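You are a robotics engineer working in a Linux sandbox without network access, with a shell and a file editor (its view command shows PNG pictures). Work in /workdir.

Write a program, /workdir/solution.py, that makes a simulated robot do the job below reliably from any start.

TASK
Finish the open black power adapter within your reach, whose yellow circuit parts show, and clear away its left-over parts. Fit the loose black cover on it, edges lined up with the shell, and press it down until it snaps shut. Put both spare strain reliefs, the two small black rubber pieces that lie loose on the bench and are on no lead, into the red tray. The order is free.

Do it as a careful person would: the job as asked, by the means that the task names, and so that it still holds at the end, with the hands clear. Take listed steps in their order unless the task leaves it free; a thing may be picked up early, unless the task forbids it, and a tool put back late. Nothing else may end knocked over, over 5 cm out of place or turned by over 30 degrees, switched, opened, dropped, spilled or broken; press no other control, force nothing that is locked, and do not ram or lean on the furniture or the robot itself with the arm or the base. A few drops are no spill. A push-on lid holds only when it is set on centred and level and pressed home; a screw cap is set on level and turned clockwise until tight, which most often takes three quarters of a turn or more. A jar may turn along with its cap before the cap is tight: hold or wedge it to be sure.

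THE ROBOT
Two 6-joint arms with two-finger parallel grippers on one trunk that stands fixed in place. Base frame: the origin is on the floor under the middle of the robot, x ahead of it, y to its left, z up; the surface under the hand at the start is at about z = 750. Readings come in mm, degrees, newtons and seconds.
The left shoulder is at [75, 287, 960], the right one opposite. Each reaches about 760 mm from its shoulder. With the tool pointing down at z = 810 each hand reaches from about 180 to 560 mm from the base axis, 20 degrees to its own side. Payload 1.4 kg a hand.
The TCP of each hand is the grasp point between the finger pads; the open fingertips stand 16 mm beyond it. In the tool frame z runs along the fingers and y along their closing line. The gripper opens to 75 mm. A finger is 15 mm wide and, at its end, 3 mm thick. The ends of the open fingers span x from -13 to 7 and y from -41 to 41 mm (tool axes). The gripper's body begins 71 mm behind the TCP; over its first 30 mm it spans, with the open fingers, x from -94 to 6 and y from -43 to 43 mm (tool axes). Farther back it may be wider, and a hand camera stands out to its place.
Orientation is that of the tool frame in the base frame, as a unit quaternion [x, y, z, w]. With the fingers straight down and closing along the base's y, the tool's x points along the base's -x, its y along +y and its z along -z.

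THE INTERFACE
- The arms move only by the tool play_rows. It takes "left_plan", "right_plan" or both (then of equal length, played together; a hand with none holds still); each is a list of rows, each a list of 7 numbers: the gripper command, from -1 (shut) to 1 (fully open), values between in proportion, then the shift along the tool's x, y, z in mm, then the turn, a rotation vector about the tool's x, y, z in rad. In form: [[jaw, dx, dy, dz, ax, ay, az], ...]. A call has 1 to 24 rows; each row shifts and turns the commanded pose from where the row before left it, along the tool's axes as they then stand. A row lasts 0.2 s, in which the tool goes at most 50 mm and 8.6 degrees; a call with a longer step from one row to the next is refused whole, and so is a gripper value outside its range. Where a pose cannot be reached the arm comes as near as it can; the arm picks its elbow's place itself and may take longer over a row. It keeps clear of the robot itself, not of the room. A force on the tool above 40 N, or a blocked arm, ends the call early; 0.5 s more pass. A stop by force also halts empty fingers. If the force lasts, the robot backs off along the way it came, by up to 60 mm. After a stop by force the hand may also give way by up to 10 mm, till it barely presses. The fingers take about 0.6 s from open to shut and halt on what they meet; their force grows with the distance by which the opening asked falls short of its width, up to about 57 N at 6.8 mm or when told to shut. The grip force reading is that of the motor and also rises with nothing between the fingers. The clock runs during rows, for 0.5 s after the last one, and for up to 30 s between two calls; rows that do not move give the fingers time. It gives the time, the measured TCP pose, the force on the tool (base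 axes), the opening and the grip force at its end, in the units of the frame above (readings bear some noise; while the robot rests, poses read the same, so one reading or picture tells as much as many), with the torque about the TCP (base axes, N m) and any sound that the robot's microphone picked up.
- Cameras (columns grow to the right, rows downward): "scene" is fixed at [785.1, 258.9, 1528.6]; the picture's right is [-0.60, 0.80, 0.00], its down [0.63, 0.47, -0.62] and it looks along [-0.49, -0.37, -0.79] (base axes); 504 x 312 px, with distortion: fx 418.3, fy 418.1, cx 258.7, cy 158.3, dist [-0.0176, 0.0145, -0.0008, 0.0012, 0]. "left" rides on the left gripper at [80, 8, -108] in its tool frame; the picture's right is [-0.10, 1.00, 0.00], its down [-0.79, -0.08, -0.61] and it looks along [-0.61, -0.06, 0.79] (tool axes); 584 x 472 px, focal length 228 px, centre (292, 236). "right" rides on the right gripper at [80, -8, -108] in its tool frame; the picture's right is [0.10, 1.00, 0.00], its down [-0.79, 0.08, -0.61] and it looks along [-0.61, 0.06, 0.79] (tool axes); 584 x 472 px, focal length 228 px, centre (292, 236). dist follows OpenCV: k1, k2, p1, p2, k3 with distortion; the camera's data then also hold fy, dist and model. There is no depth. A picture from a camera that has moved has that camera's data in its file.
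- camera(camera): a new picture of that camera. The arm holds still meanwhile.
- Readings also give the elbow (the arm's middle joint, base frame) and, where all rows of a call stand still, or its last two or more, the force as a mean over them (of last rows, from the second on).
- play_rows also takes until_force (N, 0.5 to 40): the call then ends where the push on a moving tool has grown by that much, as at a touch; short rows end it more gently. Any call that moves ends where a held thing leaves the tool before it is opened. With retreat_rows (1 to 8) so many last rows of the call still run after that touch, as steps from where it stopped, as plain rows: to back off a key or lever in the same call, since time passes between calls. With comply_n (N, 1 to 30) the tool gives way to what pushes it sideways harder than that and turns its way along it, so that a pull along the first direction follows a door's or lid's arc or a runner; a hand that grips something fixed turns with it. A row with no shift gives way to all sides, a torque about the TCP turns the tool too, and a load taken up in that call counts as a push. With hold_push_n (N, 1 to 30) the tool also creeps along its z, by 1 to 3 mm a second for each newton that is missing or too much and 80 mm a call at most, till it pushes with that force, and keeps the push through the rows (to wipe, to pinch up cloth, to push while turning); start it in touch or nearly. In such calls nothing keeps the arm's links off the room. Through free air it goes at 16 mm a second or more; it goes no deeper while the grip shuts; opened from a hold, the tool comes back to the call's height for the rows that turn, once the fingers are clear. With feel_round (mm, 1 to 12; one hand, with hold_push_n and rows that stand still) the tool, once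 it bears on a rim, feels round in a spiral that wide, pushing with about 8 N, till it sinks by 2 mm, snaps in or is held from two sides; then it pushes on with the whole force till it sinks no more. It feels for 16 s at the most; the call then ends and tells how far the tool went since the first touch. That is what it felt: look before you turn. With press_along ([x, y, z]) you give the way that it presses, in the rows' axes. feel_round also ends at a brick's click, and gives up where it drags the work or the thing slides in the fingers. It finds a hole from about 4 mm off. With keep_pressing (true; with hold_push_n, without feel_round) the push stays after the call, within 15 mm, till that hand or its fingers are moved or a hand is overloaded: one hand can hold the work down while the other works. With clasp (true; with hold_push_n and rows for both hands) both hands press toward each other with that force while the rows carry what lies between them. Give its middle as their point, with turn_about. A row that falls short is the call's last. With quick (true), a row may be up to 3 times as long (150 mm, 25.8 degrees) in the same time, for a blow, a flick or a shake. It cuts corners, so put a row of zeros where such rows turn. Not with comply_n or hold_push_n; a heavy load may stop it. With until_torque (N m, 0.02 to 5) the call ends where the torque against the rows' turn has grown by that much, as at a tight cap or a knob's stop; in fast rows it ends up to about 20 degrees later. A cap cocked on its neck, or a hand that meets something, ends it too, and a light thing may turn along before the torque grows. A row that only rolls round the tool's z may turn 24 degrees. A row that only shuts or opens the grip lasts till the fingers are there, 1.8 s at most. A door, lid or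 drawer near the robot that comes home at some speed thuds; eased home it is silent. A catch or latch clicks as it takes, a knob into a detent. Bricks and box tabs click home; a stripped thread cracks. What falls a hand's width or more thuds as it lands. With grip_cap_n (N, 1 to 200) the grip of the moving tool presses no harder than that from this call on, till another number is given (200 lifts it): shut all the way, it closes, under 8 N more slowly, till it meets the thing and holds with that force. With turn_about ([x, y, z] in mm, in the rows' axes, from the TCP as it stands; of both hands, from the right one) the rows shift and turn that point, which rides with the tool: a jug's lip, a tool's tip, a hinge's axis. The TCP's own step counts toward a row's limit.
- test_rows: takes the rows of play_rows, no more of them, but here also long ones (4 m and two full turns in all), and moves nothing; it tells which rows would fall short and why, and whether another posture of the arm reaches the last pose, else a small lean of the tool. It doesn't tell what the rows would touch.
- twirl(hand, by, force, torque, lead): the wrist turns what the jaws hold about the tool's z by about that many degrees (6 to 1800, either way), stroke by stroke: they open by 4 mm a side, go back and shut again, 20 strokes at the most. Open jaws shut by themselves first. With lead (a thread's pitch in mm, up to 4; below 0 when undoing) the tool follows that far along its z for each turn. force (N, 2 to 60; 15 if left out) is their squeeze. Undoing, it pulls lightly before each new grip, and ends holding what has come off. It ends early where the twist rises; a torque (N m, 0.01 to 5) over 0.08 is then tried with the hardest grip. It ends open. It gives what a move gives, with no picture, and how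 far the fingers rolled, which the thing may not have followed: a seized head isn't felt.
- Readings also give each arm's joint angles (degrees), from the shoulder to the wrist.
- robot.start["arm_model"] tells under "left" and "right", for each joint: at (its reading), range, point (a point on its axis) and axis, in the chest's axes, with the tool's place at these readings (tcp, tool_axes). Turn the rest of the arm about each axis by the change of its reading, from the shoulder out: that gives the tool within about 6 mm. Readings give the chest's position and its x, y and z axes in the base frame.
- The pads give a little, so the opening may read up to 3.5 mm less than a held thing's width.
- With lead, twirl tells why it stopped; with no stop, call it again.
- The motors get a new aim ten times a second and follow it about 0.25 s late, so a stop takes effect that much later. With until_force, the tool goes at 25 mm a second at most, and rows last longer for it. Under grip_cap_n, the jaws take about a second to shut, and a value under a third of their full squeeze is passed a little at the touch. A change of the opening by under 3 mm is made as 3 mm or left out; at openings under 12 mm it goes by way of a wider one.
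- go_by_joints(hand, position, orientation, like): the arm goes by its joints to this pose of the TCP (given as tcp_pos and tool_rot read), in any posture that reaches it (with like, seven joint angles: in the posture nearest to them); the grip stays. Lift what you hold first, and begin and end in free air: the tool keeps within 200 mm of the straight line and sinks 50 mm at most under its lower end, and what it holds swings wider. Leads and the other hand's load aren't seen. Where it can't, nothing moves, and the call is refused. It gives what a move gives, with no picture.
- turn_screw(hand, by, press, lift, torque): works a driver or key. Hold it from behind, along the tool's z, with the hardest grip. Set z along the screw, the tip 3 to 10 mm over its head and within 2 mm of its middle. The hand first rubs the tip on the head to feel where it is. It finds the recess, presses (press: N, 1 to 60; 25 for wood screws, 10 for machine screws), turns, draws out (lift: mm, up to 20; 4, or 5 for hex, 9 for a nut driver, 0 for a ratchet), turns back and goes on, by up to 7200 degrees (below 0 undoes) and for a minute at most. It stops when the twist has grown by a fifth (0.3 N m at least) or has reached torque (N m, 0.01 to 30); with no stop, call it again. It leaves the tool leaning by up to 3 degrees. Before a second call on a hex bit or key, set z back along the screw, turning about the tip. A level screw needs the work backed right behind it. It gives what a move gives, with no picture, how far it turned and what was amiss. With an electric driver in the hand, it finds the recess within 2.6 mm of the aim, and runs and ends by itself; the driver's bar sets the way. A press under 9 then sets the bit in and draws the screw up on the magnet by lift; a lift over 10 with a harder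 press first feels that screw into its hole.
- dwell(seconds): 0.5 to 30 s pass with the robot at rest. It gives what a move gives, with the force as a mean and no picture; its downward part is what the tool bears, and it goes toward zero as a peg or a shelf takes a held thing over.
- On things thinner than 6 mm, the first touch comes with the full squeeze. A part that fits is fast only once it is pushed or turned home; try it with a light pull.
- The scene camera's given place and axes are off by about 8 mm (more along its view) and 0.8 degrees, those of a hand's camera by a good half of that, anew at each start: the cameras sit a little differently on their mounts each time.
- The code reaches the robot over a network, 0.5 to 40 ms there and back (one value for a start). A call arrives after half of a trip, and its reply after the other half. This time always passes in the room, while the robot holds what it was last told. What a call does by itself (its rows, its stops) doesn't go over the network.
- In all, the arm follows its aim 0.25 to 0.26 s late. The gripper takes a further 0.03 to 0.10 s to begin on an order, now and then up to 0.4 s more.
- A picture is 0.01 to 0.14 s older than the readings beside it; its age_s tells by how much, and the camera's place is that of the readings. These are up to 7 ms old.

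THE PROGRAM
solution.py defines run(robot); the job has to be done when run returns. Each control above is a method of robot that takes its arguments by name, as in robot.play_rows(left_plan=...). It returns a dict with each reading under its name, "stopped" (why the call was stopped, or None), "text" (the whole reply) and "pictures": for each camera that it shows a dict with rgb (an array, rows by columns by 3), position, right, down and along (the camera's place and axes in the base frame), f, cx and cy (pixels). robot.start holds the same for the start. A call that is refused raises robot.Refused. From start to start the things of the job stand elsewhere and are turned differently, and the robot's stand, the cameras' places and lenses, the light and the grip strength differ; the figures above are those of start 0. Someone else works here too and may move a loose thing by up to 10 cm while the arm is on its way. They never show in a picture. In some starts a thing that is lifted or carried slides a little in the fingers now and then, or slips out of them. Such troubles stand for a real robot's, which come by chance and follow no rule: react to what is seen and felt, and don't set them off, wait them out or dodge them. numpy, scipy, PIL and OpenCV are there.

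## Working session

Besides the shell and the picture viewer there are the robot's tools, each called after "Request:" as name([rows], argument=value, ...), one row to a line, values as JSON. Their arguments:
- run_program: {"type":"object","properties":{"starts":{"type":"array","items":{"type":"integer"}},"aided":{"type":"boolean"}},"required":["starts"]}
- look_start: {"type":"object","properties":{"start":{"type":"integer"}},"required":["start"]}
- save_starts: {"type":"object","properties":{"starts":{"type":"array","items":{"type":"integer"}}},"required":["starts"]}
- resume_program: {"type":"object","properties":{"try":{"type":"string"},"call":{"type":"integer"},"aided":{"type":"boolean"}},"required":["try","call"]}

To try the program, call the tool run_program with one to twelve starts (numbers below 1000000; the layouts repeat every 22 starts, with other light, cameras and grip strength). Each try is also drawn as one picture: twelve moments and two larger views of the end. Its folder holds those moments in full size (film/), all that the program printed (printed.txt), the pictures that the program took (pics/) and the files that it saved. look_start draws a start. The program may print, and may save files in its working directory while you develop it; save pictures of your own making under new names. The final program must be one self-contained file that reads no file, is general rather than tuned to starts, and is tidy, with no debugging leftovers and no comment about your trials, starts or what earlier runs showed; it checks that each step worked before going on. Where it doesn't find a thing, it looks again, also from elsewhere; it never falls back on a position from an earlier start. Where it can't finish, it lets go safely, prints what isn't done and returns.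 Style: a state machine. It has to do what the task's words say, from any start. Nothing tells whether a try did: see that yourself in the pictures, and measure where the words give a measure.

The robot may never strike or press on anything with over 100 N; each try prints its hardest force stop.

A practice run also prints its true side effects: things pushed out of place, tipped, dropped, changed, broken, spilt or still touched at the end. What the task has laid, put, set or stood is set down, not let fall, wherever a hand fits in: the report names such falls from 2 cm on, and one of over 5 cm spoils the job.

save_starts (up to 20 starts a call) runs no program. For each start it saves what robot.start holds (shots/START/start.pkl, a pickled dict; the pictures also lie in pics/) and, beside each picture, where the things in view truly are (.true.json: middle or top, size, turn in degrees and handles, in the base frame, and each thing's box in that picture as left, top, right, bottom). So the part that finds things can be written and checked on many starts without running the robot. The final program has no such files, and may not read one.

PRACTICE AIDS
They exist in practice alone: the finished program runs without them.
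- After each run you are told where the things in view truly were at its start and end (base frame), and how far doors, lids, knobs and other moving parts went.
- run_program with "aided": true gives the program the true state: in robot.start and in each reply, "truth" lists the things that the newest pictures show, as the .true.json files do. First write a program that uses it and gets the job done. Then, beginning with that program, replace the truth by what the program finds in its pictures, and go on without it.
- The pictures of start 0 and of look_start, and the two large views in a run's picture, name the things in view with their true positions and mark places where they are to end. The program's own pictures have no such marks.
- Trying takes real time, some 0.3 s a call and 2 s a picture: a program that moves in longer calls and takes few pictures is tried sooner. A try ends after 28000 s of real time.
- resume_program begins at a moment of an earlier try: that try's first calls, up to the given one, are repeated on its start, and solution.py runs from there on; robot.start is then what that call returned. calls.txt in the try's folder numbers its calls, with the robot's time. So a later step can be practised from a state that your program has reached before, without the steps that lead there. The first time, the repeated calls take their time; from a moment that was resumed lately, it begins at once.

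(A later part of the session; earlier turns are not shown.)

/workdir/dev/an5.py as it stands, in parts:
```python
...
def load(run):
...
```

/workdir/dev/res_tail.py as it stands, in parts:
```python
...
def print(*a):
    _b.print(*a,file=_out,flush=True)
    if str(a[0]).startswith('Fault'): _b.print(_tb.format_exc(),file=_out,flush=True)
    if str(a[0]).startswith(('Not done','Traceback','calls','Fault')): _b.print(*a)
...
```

Request:
run_program(starts=[392,393,394,395,396,397,398,399,400,401])

```text
start 392: the program ran to its end; ended at 319 s after 353 calls; force stops 0; side effects: none; picture: runs/113_start392/film.png
truly, at the start (base frame, mm): closed power adapter middle [489.0, 14.0, 772.0], turned -133.0 degrees; spare strain relief middle [289.0, 18.0, 754.0], turned -85.0 degrees; red reject tray middle [590.0, -153.0, 775.0], turned 49.0 degrees; spare strain relief middle [419.0, -39.0, 760.0], turned -54.0 degrees; white rag middle [220.0, -131.0, 762.0], its own corners [[306.0, -111.0, 760.0], [252.0, -137.0, 753.0], [191.0, -226.0, 758.0], [138.0, -41.0, 742.0]], 49% lying open; white rag middle [366.0, -364.0, 764.0], its own corners [[446.0, -328.0, 755.0], [387.0, -353.0, 751.0], [265.0, -423.0, 753.0], [365.0, -242.0, 751.0]], 40% lying open; desk fan vanes middle [488.0, 681.0, 932.0], turned to -0.0 degrees (shut 0.0, open 180.0); desk fan middle [449.0, 649.0, 879.0], turned 130.0 degrees; strain relief middle [435.0, 41.0, 773.0], turned -133.0 degrees; output lead middle [420.0, 99.0, 756.0]; desk fan cord middle [260.0, 735.0, 727.0]; plug lead middle [496.0, 226.0, 752.0]; barrel plug middle [547.0, 260.0, 755.0], turned -135.0 degrees; coiled lead middle [471.0, 180.0, 755.0], turned 47.0 degrees; adapter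 cover middle [559.0, 78.0, 765.0], turned -135.0 degrees
truly, at the end (base frame, mm): closed power adapter middle [489.0, 14.0, 772.0], turned -133.0 degrees; spare strain relief middle [572.0, -177.0, 758.0], turned -74.0 degrees; red reject tray middle [591.0, -155.0, 775.0], turned 49.0 degrees; spare strain relief middle [540.0, -180.0, 758.0], turned -73.0 degrees; white rag middle [366.0, -364.0, 764.0], its own corners [[446.0, -328.0, 755.0], [387.0, -353.0, 751.0], [265.0, -423.0, 753.0], [365.0, -242.0, 751.0]], 40% lying open; white rag middle [220.0, -131.0, 762.0], its own corners [[306.0, -111.0, 760.0], [252.0, -137.0, 753.0], [191.0, -226.0, 758.0], [138.0, -41.0, 742.0]], 49% lying open; adapter cover middle [489.0, 14.0, 784.0], turned -133.0 degrees; strain relief middle [436.0, 42.0, 773.0], turned -133.0 degrees; plug lead middle [496.0, 226.0, 752.0]; coiled lead middle [471.0, 180.0, 755.0], turned 47.0 degrees; barrel plug middle [547.0, 260.0, 755.0], turned -135.0 degrees; output lead middle [419.0, 99.0, 756.0]
truly, parts that move: desk fan vanes turns from 0 (shut) to 180 (open) degrees: -0 at the start, -0 to -0 on the way, -0 at the end; desk fan speed dial turns from 0 (shut) to 120 (open) degrees: 0 at the start, 0 to 0 on the way, 0 at the end

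start 393: the program ran to its end; ended at 386 s after 396 calls; force stops 0; side effects: none; picture: runs/113_start393/film.png
truly, at the start (base frame, mm): closed power adapter middle [489.0, 84.0, 772.0], turned -133.0 degrees; spare strain relief middle [398.0, 120.0, 754.0], turned -19.0 degrees; red reject tray middle [564.0, -72.0, 775.0], turned 44.0 degrees; spare strain relief middle [404.0, -96.0, 760.0], turned 32.0 degrees; white rag middle [220.0, -60.0, 762.0], its own corners [[306.0, -40.0, 760.0], [252.0, -66.0, 753.0], [191.0, -156.0, 758.0], [138.0, 30.0, 742.0]], 49% lying open; white rag middle [366.0, -293.0, 764.0], its own corners [[446.0, -257.0, 755.0], [386.0, -282.0, 751.0], [265.0, -352.0, 753.0], [365.0, -171.0, 751.0]], 40% lying open; desk fan middle [449.0, 719.0, 879.0], turned 130.0 degrees; strain relief middle [435.0, 112.0, 773.0], turned -133.0 degrees; desk fan vanes middle [488.0, 752.0, 932.0], turned to -0.0 degrees (shut 0.0, open 180.0); plug lead middle [496.0, 296.0, 752.0]; output lead middle [420.0, 169.0, 756.0]; coiled lead middle [471.0, 250.0, 755.0], turned 47.0 degrees; barrel plug middle [547.0, 330.0, 755.0], turned -135.0 degrees; desk fan cord middle [260.0, 806.0, 727.0]
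truly, at the end (base frame, mm): closed power adapter middle [488.0, 84.0, 772.0], turned -133.0 degrees; spare strain relief middle [572.0, -55.0, 758.0], turned -66.0 degrees; red reject tray middle [620.0, -39.0, 775.0], turned 44.0 degrees; spare strain relief middle [611.0, -54.0, 758.0], turned 114.0 degrees; white rag middle [366.0, -293.0, 764.0], its own corners [[446.0, -257.0, 755.0], [386.0, -282.0, 751.0], [265.0, -352.0, 753.0], [365.0, -171.0, 751.0]], 40% lying open; white rag middle [220.0, -60.0, 762.0], its own corners [[306.0, -40.0, 760.0], [252.0, -66.0, 753.0], [191.0, -156.0, 758.0], [138.0, 30.0, 742.0]], 49% lying open; plug lead middle [496.0, 296.0, 752.0]; coiled lead middle [471.0, 250.0, 755.0], turned 47.0 degrees; barrel plug middle [547.0, 330.0, 755.0], turned -135.0 degrees; output lead middle [419.0, 170.0, 756.0]; adapter cover middle [488.0, 84.0, 784.0], turned -133.0 degrees
truly, parts that move: desk fan vanes turns from 0 (shut) to 180 (open) degrees: -0 at the start, -0 to -0 on the way, -0 at the end

start 394: the program ran to its end; ended at 483 s after 542 calls; force stops 0; side effects: none; picture: runs/113_start394/film.png
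truly, at the start (base frame, mm): closed power adapter middle [453.0, 49.0, 772.0], turned -133.0 degrees; spare strain relief middle [376.0, 170.0, 754.0], turned -77.0 degrees; red reject tray middle [544.0, -126.0, 775.0], turned -134.0 degrees; spare strain relief middle [396.0, 12.0, 760.0], turned -29.0 degrees; white rag middle [185.0, -96.0, 762.0], its own corners [[270.0, -76.0, 760.0], [216.0, -102.0, 753.0], [156.0, -191.0, 758.0], [103.0, -5.0, 742.0]], 49% lying open; output lead middle [384.0, 134.0, 756.0]; coiled lead middle [436.0, 215.0, 755.0], turned 47.0 degrees; strain relief middle [400.0, 77.0, 773.0], turned -133.0 degrees; plug lead middle [460.0, 261.0, 752.0]; barrel plug middle [512.0, 295.0, 755.0], turned -135.0 degrees; adapter cover middle [523.0, 113.0, 765.0], turned -135.0 degrees; white rag middle [330.0, -329.0, 764.0], its own corners [[411.0, -293.0, 755.0], [351.0, -317.0, 751.0], [230.0, -387.0, 753.0], [329.0, -207.0, 751.0]], 40% lying open
truly, at the end (base frame, mm): closed power adapter middle [454.0, 49.0, 772.0], turned -133.0 degrees; spare strain relief middle [514.0, -147.0, 758.0], turned 106.0 degrees; red reject tray middle [544.0, -126.0, 775.0], turned -134.0 degrees; spare strain relief middle [546.0, -128.0, 758.0], turned -70.0 degrees; white rag middle [330.0, -329.0, 764.0], its own corners [[411.0, -293.0, 755.0], [351.0, -317.0, 751.0], [230.0, -387.0, 753.0], [329.0, -207.0, 751.0]], 40% lying open; white rag middle [185.0, -96.0, 762.0], its own corners [[270.0, -76.0, 760.0], [216.0, -102.0, 753.0], [156.0, -191.0, 758.0], [103.0, -5.0, 742.0]], 49% lying open; plug lead middle [461.0, 263.0, 752.0]; coiled lead middle [437.0, 217.0, 755.0], turned 47.0 degrees; adapter cover middle [454.0, 49.0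, 784.0], turned -133.0 degrees; barrel plug middle [513.0, 296.0, 755.0], turned -97.0 degrees; strain relief middle [400.0, 77.0, 773.0], turned -131.0 degrees; output lead middle [386.0, 136.0, 756.0]; aluminium profile middle [672.0, -205.0, 770.0], turned -133.0 degrees
truly, parts that move: desk fan vanes turns from 0 (shut) to 180 (open) degrees: -0 at the start, -0 to -0 on the way, -0 at the end; desk fan speed dial turns from 0 (shut) to 120 (open) degrees: 0 at the start, 0 to 0 on the way, 0 at the end

start 395: the program ran to its end; ended at 308 s after 327 calls; force stops 0; side effects: none; picture: runs/113_start395/film.png
truly, at the start (base frame, mm): closed power adapter middle [524.0, 49.0, 772.0], turned -133.0 degrees; spare strain relief middle [335.0, -8.0, 754.0], turned -90.0 degrees; red reject tray middle [527.0, -218.0, 775.0], turned 134.0 degrees; spare strain relief middle [410.0, -117.0, 760.0], turned 123.0 degrees; white rag middle [256.0, -96.0, 762.0], its own corners [[341.0, -76.0, 760.0], [287.0, -102.0, 753.0], [226.0, -191.0, 758.0], [174.0, -5.0, 742.0]], 49% lying open; white rag middle [401.0, -329.0, 764.0], its own corners [[482.0, -293.0, 755.0], [422.0, -317.0, 751.0], [301.0, -387.0, 753.0], [400.0, -207.0, 751.0]], 40% lying open; strain relief middle [471.0, 77.0, 773.0], turned -133.0 degrees; desk fan middle [484.0, 684.0, 879.0], turned 130.0 degrees; desk fan vanes middle [523.0, 717.0, 932.0], turned to -0.0 degrees (shut 0.0, open 180.0); output lead middle [455.0, 134.0, 756.0]; plug lead middle [531.0, 261.0, 752.0]; coiled lead middle [506.0, 215.0, 755.0], turned 47.0 degrees; barrel plug middle [582.0, 295.0, 755.0], turned -135.0 degrees; desk fan cord middle [295.0, 771.0, 727.0]; adapter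 cover middle [594.0, 113.0, 765.0], turned -135.0 degrees
truly, at the end (base frame, mm): closed power adapter middle [524.0, 49.0, 772.0], turned -133.0 degrees; spare strain relief middle [497.0, -219.0, 758.0], turned -79.0 degrees; red reject tray middle [527.0, -218.0, 775.0], turned 134.0 degrees; spare strain relief middle [534.0, -220.0, 758.0], turned 100.0 degrees; white rag middle [401.0, -329.0, 764.0], its own corners [[482.0, -293.0, 755.0], [422.0, -317.0, 751.0], [301.0, -387.0, 753.0], [400.0, -207.0, 751.0]], 40% lying open; white rag middle [256.0, -96.0, 762.0], its own corners [[341.0, -76.0, 760.0], [287.0, -102.0, 753.0], [226.0, -191.0, 758.0], [174.0, -5.0, 742.0]], 49% lying open; plug lead middle [531.0, 261.0, 752.0]; coiled lead middle [506.0, 215.0, 755.0], turned 47.0 degrees; adapter cover middle [524.0, 49.0, 784.0], turned -133.0 degrees; strain relief middle [471.0, 77.0, 773.0], turned -133.0 degrees
truly, parts that move: desk fan vanes turns from 0 (shut) to 180 (open) degrees: -0 at the start, -0 to -0 on the way, -0 at the end

start 396: the program ran to its end; ended at 313 s after 325 calls; force stops 0; side effects: none; picture: runs/113_start396/film.png
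truly, at the start (base frame, mm): closed power adapter middle [489.0, 14.0, 772.0], turned -133.0 degrees; spare strain relief middle [321.0, 74.0, 754.0], turned -130.0 degrees; red reject tray middle [573.0, -148.0, 775.0], turned -135.0 degrees; spare strain relief middle [376.0, -85.0, 760.0], turned 163.0 degrees; white rag middle [220.0, -131.0, 762.0], its own corners [[306.0, -111.0, 760.0], [252.0, -137.0, 753.0], [191.0, -226.0, 758.0], [138.0, -41.0, 742.0]], 49% lying open; output lead middle [420.0, 99.0, 756.0]; strain relief middle [435.0, 41.0, 773.0], turned -133.0 degrees; coiled lead middle [471.0, 180.0, 755.0], turned 47.0 degrees; plug lead middle [496.0, 226.0, 752.0]; white rag middle [366.0, -364.0, 764.0], its own corners [[446.0, -328.0, 755.0], [387.0, -353.0, 751.0], [265.0, -423.0, 753.0], [365.0, -242.0, 751.0]], 40% lying open; adapter cover middle [559.0, 78.0, 765.0], turned -135.0 degrees; barrel plug middle [547.0, 260.0, 755.0], turned -135.0 degrees
truly, at the end (base frame, mm): closed power adapter middle [489.0, 14.0, 772.0], turned -133.0 degrees; spare strain relief middle [536.0, -172.0, 758.0], turned 107.0 degrees; red reject tray middle [573.0, -148.0, 775.0], turned -135.0 degrees; spare strain relief middle [565.0, -163.0, 758.0], turned 106.0 degrees; white rag middle [366.0, -364.0, 764.0], its own corners [[446.0, -328.0, 755.0], [387.0, -353.0, 751.0], [265.0, -423.0, 753.0], [365.0, -242.0, 751.0]], 40% lying open; white rag middle [220.0, -131.0, 762.0], its own corners [[306.0, -111.0, 760.0], [252.0, -137.0, 753.0], [191.0, -226.0, 758.0], [138.0, -41.0, 742.0]], 49% lying open; adapter cover middle [489.0, 14.0, 784.0], turned -133.0 degrees; strain relief middle [436.0, 42.0, 773.0], turned -132.0 degrees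; plug lead middle [496.0, 226.0, 752.0]; coiled lead middle [471.0, 180.0, 755.0], turned 47.0 degrees; barrel plug middle [547.0, 260.0, 755.0], turned -135.0 degrees
truly, parts that move: desk fan vanes turns from 0 (shut) to 180 (open) degrees: -0 at the start, -0 to -0 on the way, -0 at the end; desk fan speed dial turns from 0 (shut) to 120 (open) degrees: 0 at the start, 0 to 0 on the way, 0 at the end

start 397: the program ran to its end; ended at 357 s after 376 calls; force stops 0; side effects: none; picture: runs/113_start397/film.png
truly, at the start (base frame, mm): closed power adapter middle [524.0, -22.0, 772.0], turned -133.0 degrees; spare strain relief middle [417.0, -7.0, 754.0], turned -98.0 degrees; red reject tray middle [634.0, -153.0, 775.0], turned 42.0 degrees; spare strain relief middle [453.0, -84.0, 760.0], turned 22.0 degrees; white rag middle [256.0, -166.0, 762.0], its own corners [[341.0, -146.0, 760.0], [287.0, -172.0, 753.0], [226.0, -262.0, 758.0], [174.0, -76.0, 742.0]], 49% lying open; output lead middle [455.0, 64.0, 756.0]; strain relief middle [471.0, 6.0, 773.0], turned -133.0 degrees; coiled lead middle [506.0, 144.0, 755.0], turned 47.0 degrees; white rag middle [401.0, -399.0, 764.0], its own corners [[482.0, -363.0, 755.0], [422.0, -388.0, 751.0], [301.0, -458.0, 753.0], [400.0, -277.0, 751.0]], 40% lying open; plug lead middle [531.0, 190.0, 752.0]; adapter cover middle [594.0, 43.0, 765.0], turned -135.0 degrees; barrel plug middle [583.0, 224.0, 755.0], turned -135.0 degrees
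truly, at the end (base frame, mm): closed power adapter middle [524.0, -23.0, 772.0], turned -133.0 degrees; spare strain relief middle [617.0, -167.0, 758.0], turned -73.0 degrees; red reject tray middle [637.0, -152.0, 775.0], turned 42.0 degrees; spare strain relief middle [649.0, -197.0, 758.0], turned 105.0 degrees; white rag middle [256.0, -166.0, 762.0], its own corners [[341.0, -146.0, 760.0], [287.0, -172.0, 753.0], [226.0, -262.0, 758.0], [174.0, -76.0, 742.0]], 49% lying open; white rag middle [401.0, -399.0, 764.0], its own corners [[482.0, -363.0, 755.0], [422.0, -388.0, 751.0], [301.0, -458.0, 753.0], [400.0, -277.0, 751.0]], 40% lying open; strain relief middle [471.0, 4.0, 773.0], turned -134.0 degrees; adapter cover middle [524.0, -23.0, 784.0], turned -133.0 degrees; output lead middle [455.0, 63.0, 756.0]
truly, parts that move: desk fan speed dial turns from 0 (shut) to 120 (open) degrees: 0 at the start, 0 to 0 on the way, 0 at the end; desk fan vanes turns from 0 (shut) to 180 (open) degrees: -0 at the start, -0 to -0 on the way, -0 at the end

start 398: the program ran to its end; ended at 370 s after 405 calls; force stops 0; side effects: none; picture: runs/113_start398/film.png
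truly, at the start (base frame, mm): closed power adapter middle [489.0, 13.0, 772.0], turned -133.0 degrees; spare strain relief middle [350.0, 16.0, 754.0], turned -160.0 degrees; red reject tray middle [666.0, -82.0, 775.0], turned -133.0 degrees; spare strain relief middle [465.0, -124.0, 760.0], turned -41.0 degrees; white rag middle [220.0, -131.0, 762.0], its own corners [[306.0, -111.0, 760.0], [252.0, -137.0, 753.0], [191.0, -226.0, 758.0], [138.0, -41.0, 742.0]], 49% lying open; strain relief middle [435.0, 41.0, 773.0], turned -133.0 degrees; output lead middle [420.0, 99.0, 756.0]; coiled lead middle [471.0, 180.0, 755.0], turned 47.0 degrees; plug lead middle [496.0, 225.0, 752.0]; adapter cover middle [559.0, 78.0, 765.0], turned -135.0 degrees; white rag middle [366.0, -364.0, 764.0], its own corners [[446.0, -328.0, 755.0], [386.0, -353.0, 751.0], [265.0, -423.0, 753.0], [365.0, -242.0, 751.0]], 40% lying open; barrel plug middle [547.0, 259.0, 755.0], turned -135.0 degrees
truly, at the end (base frame, mm): closed power adapter middle [489.0, 14.0, 772.0], turned -133.0 degrees; spare strain relief middle [652.0, -90.0, 758.0], turned 112.0 degrees; red reject tray middle [669.0, -81.0, 775.0], turned -133.0 degrees; spare strain relief middle [663.0, -96.0, 758.0], turned -68.0 degrees; white rag middle [366.0, -364.0, 764.0], its own corners [[446.0, -328.0, 755.0], [386.0, -353.0, 751.0], [265.0, -423.0, 753.0], [365.0, -242.0, 751.0]], 40% lying open; white rag middle [220.0, -131.0, 762.0], its own corners [[306.0, -111.0, 760.0], [252.0, -137.0, 753.0], [191.0, -226.0, 758.0], [138.0, -41.0, 742.0]], 49% lying open; adapter cover middle [489.0, 14.0, 784.0], turned -133.0 degrees; strain relief middle [436.0, 41.0, 773.0], turned -132.0 degrees;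 plug lead middle [496.0, 225.0, 752.0]; coiled lead middle [471.0, 180.0, 755.0], turned 47.0 degrees; output lead middle [420.0, 99.0, 756.0]; barrel plug middle [547.0, 259.0, 755.0], turned -135.0 degrees
truly, parts that move: desk fan vanes turns from 0 (shut) to 180 (open) degrees: -0 at the start, -0 to -0 on the way, -0 at the end; desk fan speed dial turns from 0 (shut) to 120 (open) degrees: 0 at the start, 0 to 0 on the way, 0 at the end

start 399: the program ran to its end; ended at 372 s after 399 calls; force stops 0; side effects: none; picture: runs/113_start399/film.png
truly, at the start (base frame, mm): closed power adapter middle [489.0, 14.0, 772.0], turned -133.0 degrees; spare strain relief middle [322.0, -55.0, 754.0], turned -36.0 degrees; red reject tray middle [559.0, -168.0, 775.0], turned -123.0 degrees; spare strain relief middle [404.0, -131.0, 760.0], turned -50.0 degrees; output lead middle [420.0, 99.0, 756.0]; strain relief middle [435.0, 41.0, 773.0], turned -133.0 degrees; white rag middle [220.0, -131.0, 762.0], its own corners [[306.0, -111.0, 760.0], [252.0, -137.0, 753.0], [191.0, -226.0, 758.0], [138.0, -41.0, 742.0]], 49% lying open; coiled lead middle [471.0, 180.0, 755.0], turned 47.0 degrees; plug lead middle [496.0, 226.0, 752.0]; adapter cover middle [559.0, 78.0, 765.0], turned -135.0 degrees; white rag middle [366.0, -364.0, 764.0], its own corners [[446.0, -328.0, 755.0], [387.0, -353.0, 751.0], [265.0, -423.0, 753.0], [365.0, -242.0, 751.0]], 40% lying open; barrel plug middle [547.0, 260.0, 755.0], turned -135.0 degrees
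truly, at the end (base frame, mm): closed power adapter middle [489.0, 12.0, 772.0], turned -133.0 degrees; spare strain relief middle [544.0, -199.0, 758.0], turned -74.0 degrees; red reject tray middle [559.0, -168.0, 775.0], turned -123.0 degrees; spare strain relief middle [561.0, -169.0, 758.0], turned -75.0 degrees; white rag middle [366.0, -364.0, 764.0], its own corners [[446.0, -328.0, 755.0], [387.0, -353.0, 751.0], [265.0, -423.0, 753.0], [365.0, -242.0, 751.0]], 40% lying open; white rag middle [220.0, -131.0, 762.0], its own corners [[306.0, -111.0, 760.0], [252.0, -137.0, 753.0], [191.0, -226.0, 758.0], [138.0, -41.0, 742.0]], 49% lying open; adapter cover middle [489.0, 12.0, 784.0], turned -133.0 degrees; strain relief middle [436.0, 40.0, 773.0], turned -134.0 degrees; plug lead middle [496.0, 226.0, 752.0]; coiled lead middle [471.0, 180.0, 755.0], turned 47.0 degrees; barrel plug middle [547.0, 260.0, 755.0], turned -135.0 degrees; output lead middle [420.0, 98.0, 756.0]
truly, parts that move: desk fan vanes turns from 0 (shut) to 180 (open) degrees: -0 at the start, -0 to -0 on the way, -0 at the end; desk fan speed dial turns from 0 (shut) to 120 (open) degrees: 0 at the start, 0 to 0 on the way, 0 at the end

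start 400: the program ran to its end; ended at 385 s after 393 calls; force stops 0; side effects: none; picture: runs/113_start400/film.png
truly, at the start (base frame, mm): closed power adapter middle [453.0, 49.0, 772.0], turned -133.0 degrees; spare strain relief middle [330.0, 165.0, 754.0], turned 59.0 degrees; red reject tray middle [560.0, -93.0, 775.0], turned -128.0 degrees; spare strain relief middle [371.0, 11.0, 760.0], turned -83.0 degrees; white rag middle [185.0, -96.0, 762.0], its own corners [[270.0, -76.0, 760.0], [216.0, -102.0, 753.0], [156.0, -191.0, 758.0], [103.0, -5.0, 742.0]], 49% lying open; output lead middle [384.0, 134.0, 756.0]; strain relief middle [400.0, 77.0, 773.0], turned -133.0 degrees; coiled lead middle [436.0, 215.0, 755.0], turned 47.0 degrees; plug lead middle [460.0, 261.0, 752.0]; adapter cover middle [523.0, 113.0, 765.0], turned -135.0 degrees; white rag middle [330.0, -329.0, 764.0], its own corners [[411.0, -293.0, 755.0], [351.0, -317.0, 751.0], [230.0, -387.0, 753.0], [329.0, -207.0, 751.0]], 40% lying open; barrel plug middle [512.0, 295.0, 755.0], turned -135.0 degrees
truly, at the end (base frame, mm): closed power adapter middle [453.0, 49.0, 772.0], turned -133.0 degrees; spare strain relief middle [524.0, -125.0, 758.0], turned -64.0 degrees; red reject tray middle [561.0, -93.0, 775.0], turned -128.0 degrees; spare strain relief middle [552.0, -110.0, 758.0], turned -66.0 degrees; white rag middle [330.0, -329.0, 764.0], its own corners [[411.0, -293.0, 755.0], [351.0, -317.0, 751.0], [230.0, -387.0, 753.0], [329.0, -207.0, 751.0]], 40% lying open; white rag middle [185.0, -96.0, 762.0], its own corners [[270.0, -76.0, 760.0], [216.0, -102.0, 753.0], [156.0, -191.0, 758.0], [103.0, -5.0, 742.0]], 49% lying open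; plug lead middle [460.0, 261.0, 752.0]; coiled lead middle [436.0, 215.0, 755.0], turned 47.0 degrees; barrel plug middle [512.0, 295.0, 755.0], turned -135.0 degrees; adapter cover middle [453.0, 49.0, 784.0], turned -133.0 degrees; strain relief middle [400.0, 77.0, 773.0], turned -132.0 degrees; output lead middle [384.0, 134.0, 756.0]; aluminium profile middle [672.0, -205.0, 770.0], turned -133.0 degrees
truly, parts that move: desk fan vanes turns from 0 (shut) to 180 (open) degrees: -0 at the start, -0 to -0 on the way, -0 at the end; desk fan speed dial turns from 0 (shut) to 120 (open) degrees: 0 at the start, 0 to 0 on the way, 0 at the end

start 401: the program ran to its end; ended at 351 s after 388 calls; force stops 0; side effects: none; picture: runs/113_start401/film.png
truly, at the start (base frame, mm): closed power adapter middle [489.0, 14.0, 772.0], turned -133.0 degrees; spare strain relief middle [335.0, 89.0, 754.0], turned 6.0 degrees; red reject tray middle [539.0, -195.0, 775.0], turned -143.0 degrees; spare strain relief middle [477.0, -96.0, 760.0], turned -51.0 degrees; white rag middle [220.0, -131.0, 762.0], its own corners [[306.0, -111.0, 760.0], [252.0, -137.0, 753.0], [191.0, -226.0, 758.0], [138.0, -41.0, 742.0]], 49% lying open; strain relief middle [435.0, 41.0, 773.0], turned -133.0 degrees; output lead middle [420.0, 99.0, 756.0]; white rag middle [366.0, -364.0, 764.0], its own corners [[446.0, -328.0, 755.0], [387.0, -353.0, 751.0], [265.0, -423.0, 753.0], [365.0, -242.0, 751.0]], 40% lying open; coiled lead middle [471.0, 180.0, 755.0], turned 47.0 degrees; plug lead middle [496.0, 226.0, 752.0]; adapter cover middle [559.0, 78.0, 765.0], turned -135.0 degrees; barrel plug middle [547.0, 260.0, 755.0], turned -135.0 degrees
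truly, at the end (base frame, mm): closed power adapter middle [489.0, 14.0, 772.0], turned -133.0 degrees; spare strain relief middle [516.0, -217.0, 758.0], turned -76.0 degrees; red reject tray middle [539.0, -195.0, 775.0], turned -143.0 degrees; spare strain relief middle [540.0, -195.0, 758.0], turned -76.0 degrees; white rag middle [366.0, -364.0, 764.0], its own corners [[446.0, -328.0, 755.0], [387.0, -353.0, 751.0], [265.0, -423.0, 753.0], [365.0, -242.0, 751.0]], 40% lying open; white rag middle [220.0, -131.0, 762.0], its own corners [[306.0, -111.0, 760.0], [252.0, -137.0, 753.0], [191.0, -226.0, 758.0], [138.0, -41.0, 742.0]], 49% lying open; adapter cover middle [489.0, 14.0, 784.0], turned -133.0 degrees; strain relief middle [435.0, 42.0, 773.0], turned -133.0 degrees; plug lead middle [496.0, 226.0, 752.0]; coiled lead middle [471.0, 180.0, 755.0], turned 47.0 degrees; barrel plug middle [547.0, 260.0, 755.0], turned -135.0 degrees; output lead middle [419.0, 99.0, 756.0]
truly, parts that move: desk fan vanes turns from 0 (shut) to 180 (open) degrees: -0 at the start, -0 to -0 on the way, -0 at the end; desk fan speed dial turns from 0 (shut) to 120 (open) degrees: 0 at the start, 0 to 0 on the way, 0 at the end
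```

```bash
cd /workdir/runs; for s in $(seq 392 401); do echo -n "$s:[$(cat 113_start$s/printed.txt | tr '\n' '|')] "; done; echo; cmp ../solution.py ../dev/clean_109.py && echo same
```

```text
392:[] 393:[] 394:[] 395:[] 396:[] 397:[] 398:[] 399:[] 400:[] 401:[] 
same
```

```bash
cd /workdir/runs; python3 - <<'E'
import glob,cv2,numpy as np,json
def proj(f,p):
    j=json.load(open(f[:-4]+'.json')); d=np.array(p)-j['position']; z=d@j['along']
    fl=j.get('f') or j.get('fx')
    return (j['cx']+fl*(d@j['right'])/z, j['cy']+fl*(d@j['down'])/z, z)
fs=sorted(glob.glob('113_start394/pics/*_left.png')+glob.glob('113_start394/pics/*_right.png'),key=lambda f:f.split('/')[-1])
ims=[]
for f in fs:
    u,v,z=proj(f,[480,255,755])
    if z>0 and 40<u<545 and 30<v<440 and z<430:
        a=cv2.imread(f); s=int(max(30,228*75/z)); a=cv2.copyMakeBorder(a,200,200,200,200,0)
        c=a[int(v)+200-s:int(v)+200+s,int(u)+200-s:int(u)+200+s]
        c=cv2.resize(c,(260,260),interpolation=cv2.INTER_CUBIC); cv2.putText(c,f.split('/')[-1][:5],(4,18),0,0.6,(0,255,255),2); ims.append(c)
print(len(ims))
idx=np.linspace(0,len(ims)-1,15).round().astype(int); ims=[ims[i] for i in idx]
cv2.imwrite('/workdir/view/c394.png',np.vstack([np.hstack(ims[i:i+5]) for i in (0,5,10)]))
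E
```

```text
14
```

View /workdir/view/c394.png

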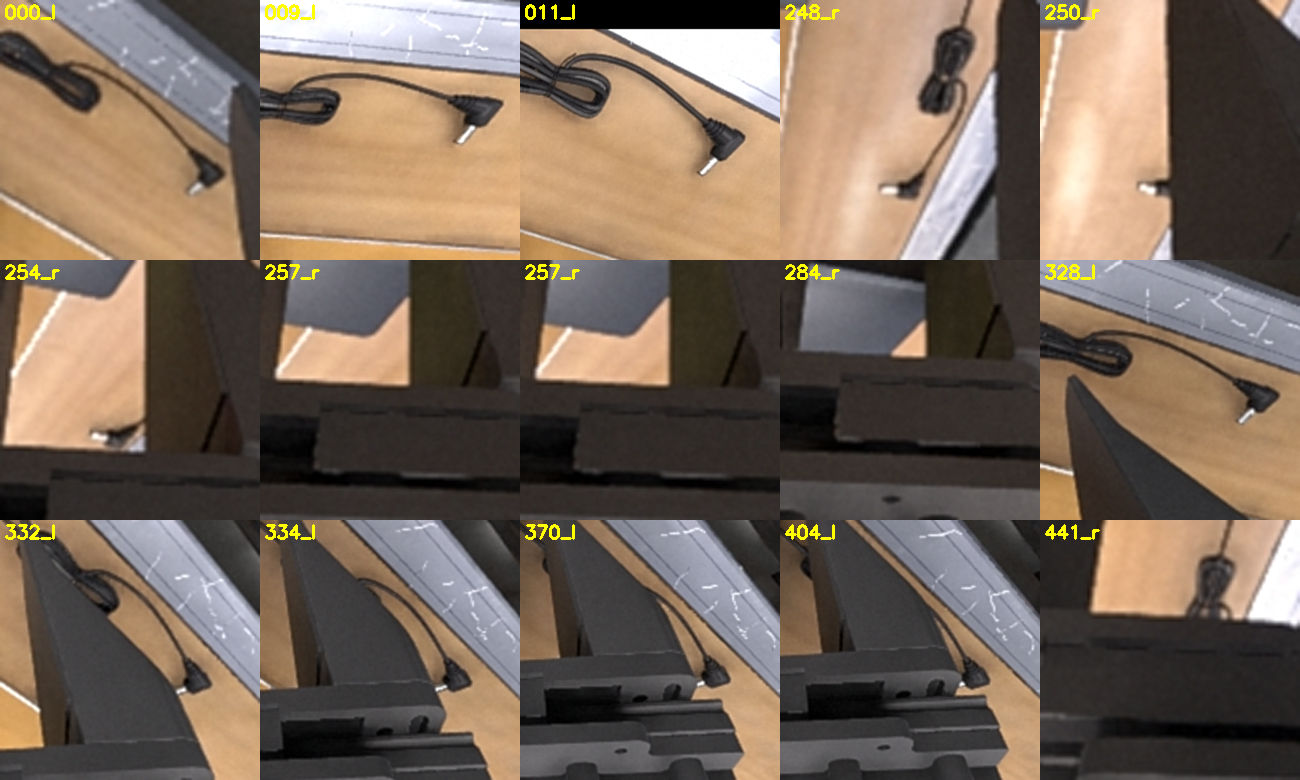

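View /workdir/runs/113_start393/film.png

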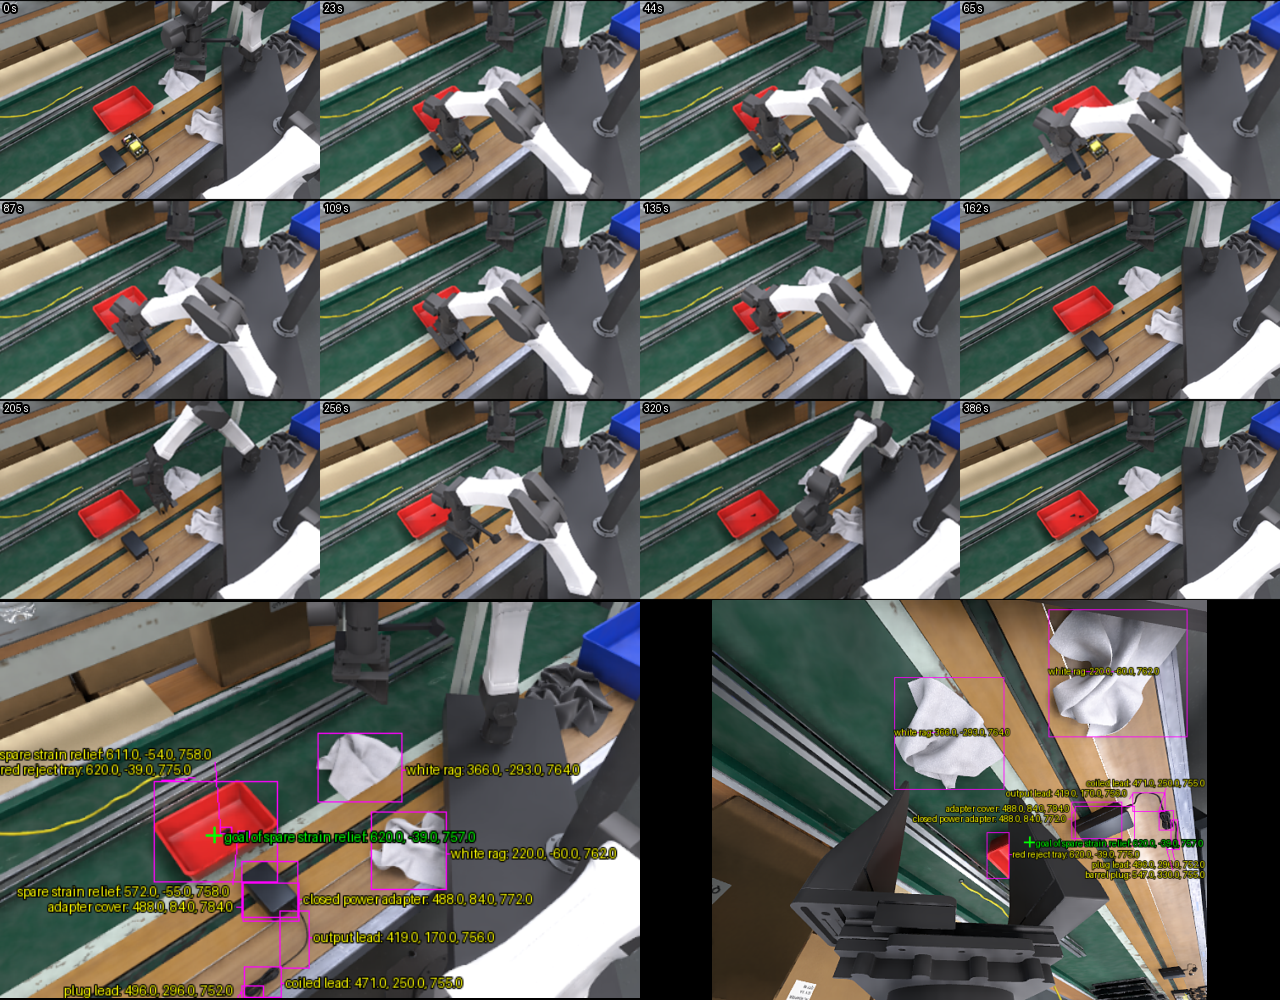

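```bash
cd /workdir/runs/113_start394; ls film pics | tr '\n' ' ' | sed 's/[0-9]*_[a-z]*\.json //g' | cut -c1-1500; python3 - <<'E'
import glob,cv2,numpy as np
fs=sorted(glob.glob('film/*.png'))
a,b=cv2.imread(fs[0]),cv2.imread(fs[-1])
cv2.imwrite('/workdir/view/c394b.png',np.hstack([a,b]))
E
```

```text
film: 00_0s.png 01_24s.png 02_45s.png 03_79s.png 04_100s.png 05_124s.png 06_155s.png 07_189s.png 08_235s.png 09_326s.png 10_406s.png 11_483s.png  pics: 000_left.png 000_right.png 000_scene.png 009_left.png 011_left.png 013_left.png 018_left.png 020_left.png 037_left.png 041_left.png 051_left.png 069_left.png 071_left.png 076_left.png 082_left.png 084_left.png 095_left.png 099_left.png 112_left.png 123_left.png 130_left.png 135_left.png 155_left.png 168_left.png 172_left.png 197_left.png 233_left.png 238_scene.png 241_right.png 246_right.png 248_right.png 250_right.png 254_right.png 257_right.png 284_right.png 290_right.png 293_right.png 320_right.png 324_right.png 328_left.png 332_left.png 334_left.png 370_left.png 404_left.png 410_left.png 441_right.png 446_right.png 448_right.png 485_right.png 525_right.png 559_right.png 565_right.png 568_right.png 586_right.png 
```

View /workdir/view/c394b.png

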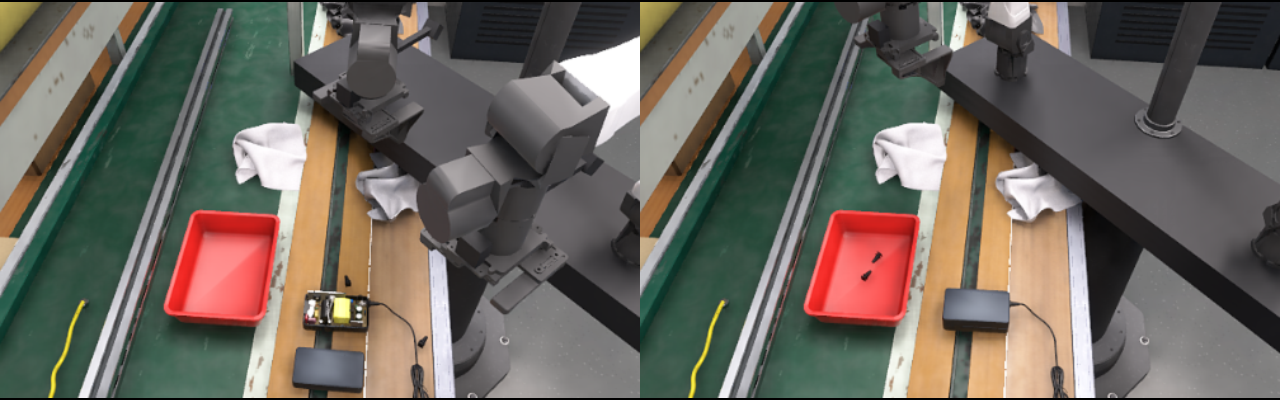

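```bash
cd /workdir/runs/113_start394; python3 - <<'E'
import glob,cv2,numpy as np,json
ims=[]
for n in ('241_right','320_right','404_left','410_left','565_right','586_right'):
    f=f'pics/{n}.png'; j=json.load(open(f[:-4]+'.json')); a=cv2.imread(f)
    xs,ys=np.meshgrid(np.arange(420,580,0.4),np.arange(200,360,0.4))
    d=np.stack([xs,ys,np.full_like(xs,755)],-1)-j['position']; z=d@j['along']; fl=j.get('f') or j.get('fx')
    c=cv2.remap(a,np.float32(j['cx']+fl*(d@j['right'])/z),np.float32(j['cy']+fl*(d@j['down'])/z),cv2.INTER_CUBIC)
    cv2.putText(c,n,(4,20),0,0.7,(0,255,255),2); ims.append(c)
cv2.imwrite('/workdir/view/c394c.png',np.vstack([np.hstack(ims[:3]),np.hstack(ims[3:])]))
E
```

```text
(no output)
```

View /workdir/view/c394c.png

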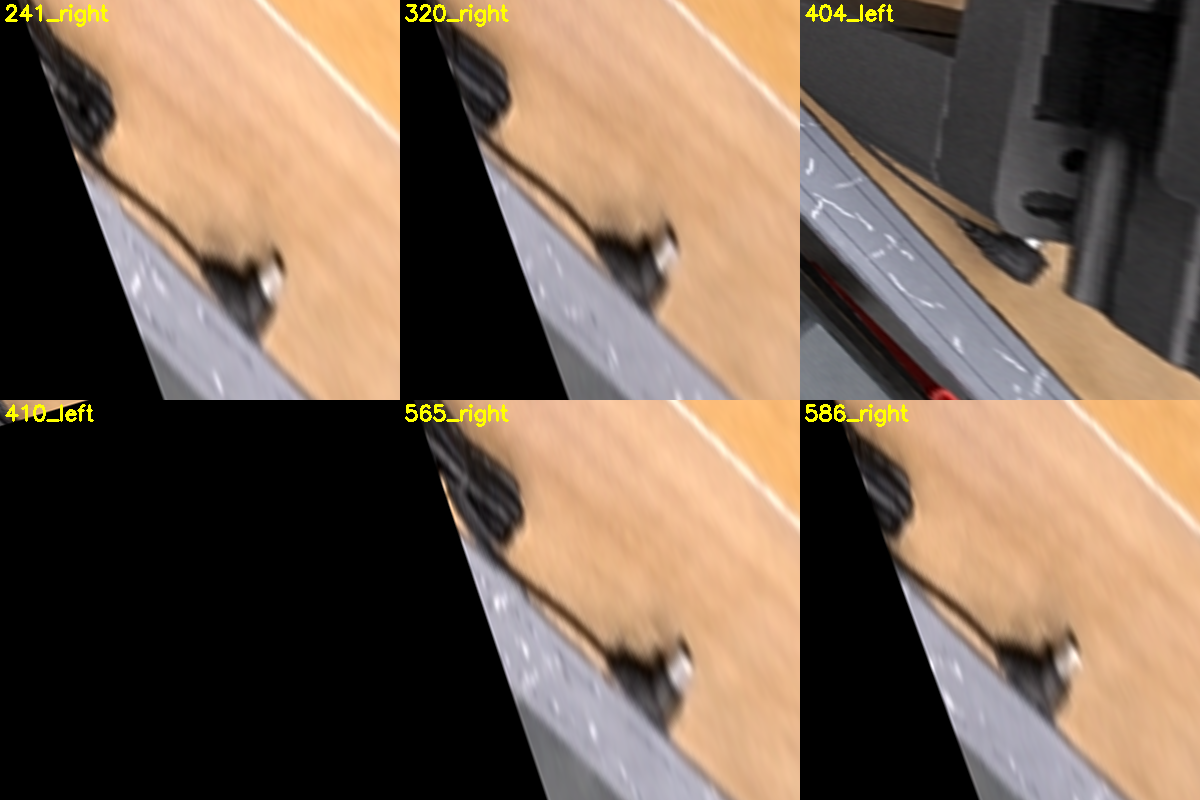

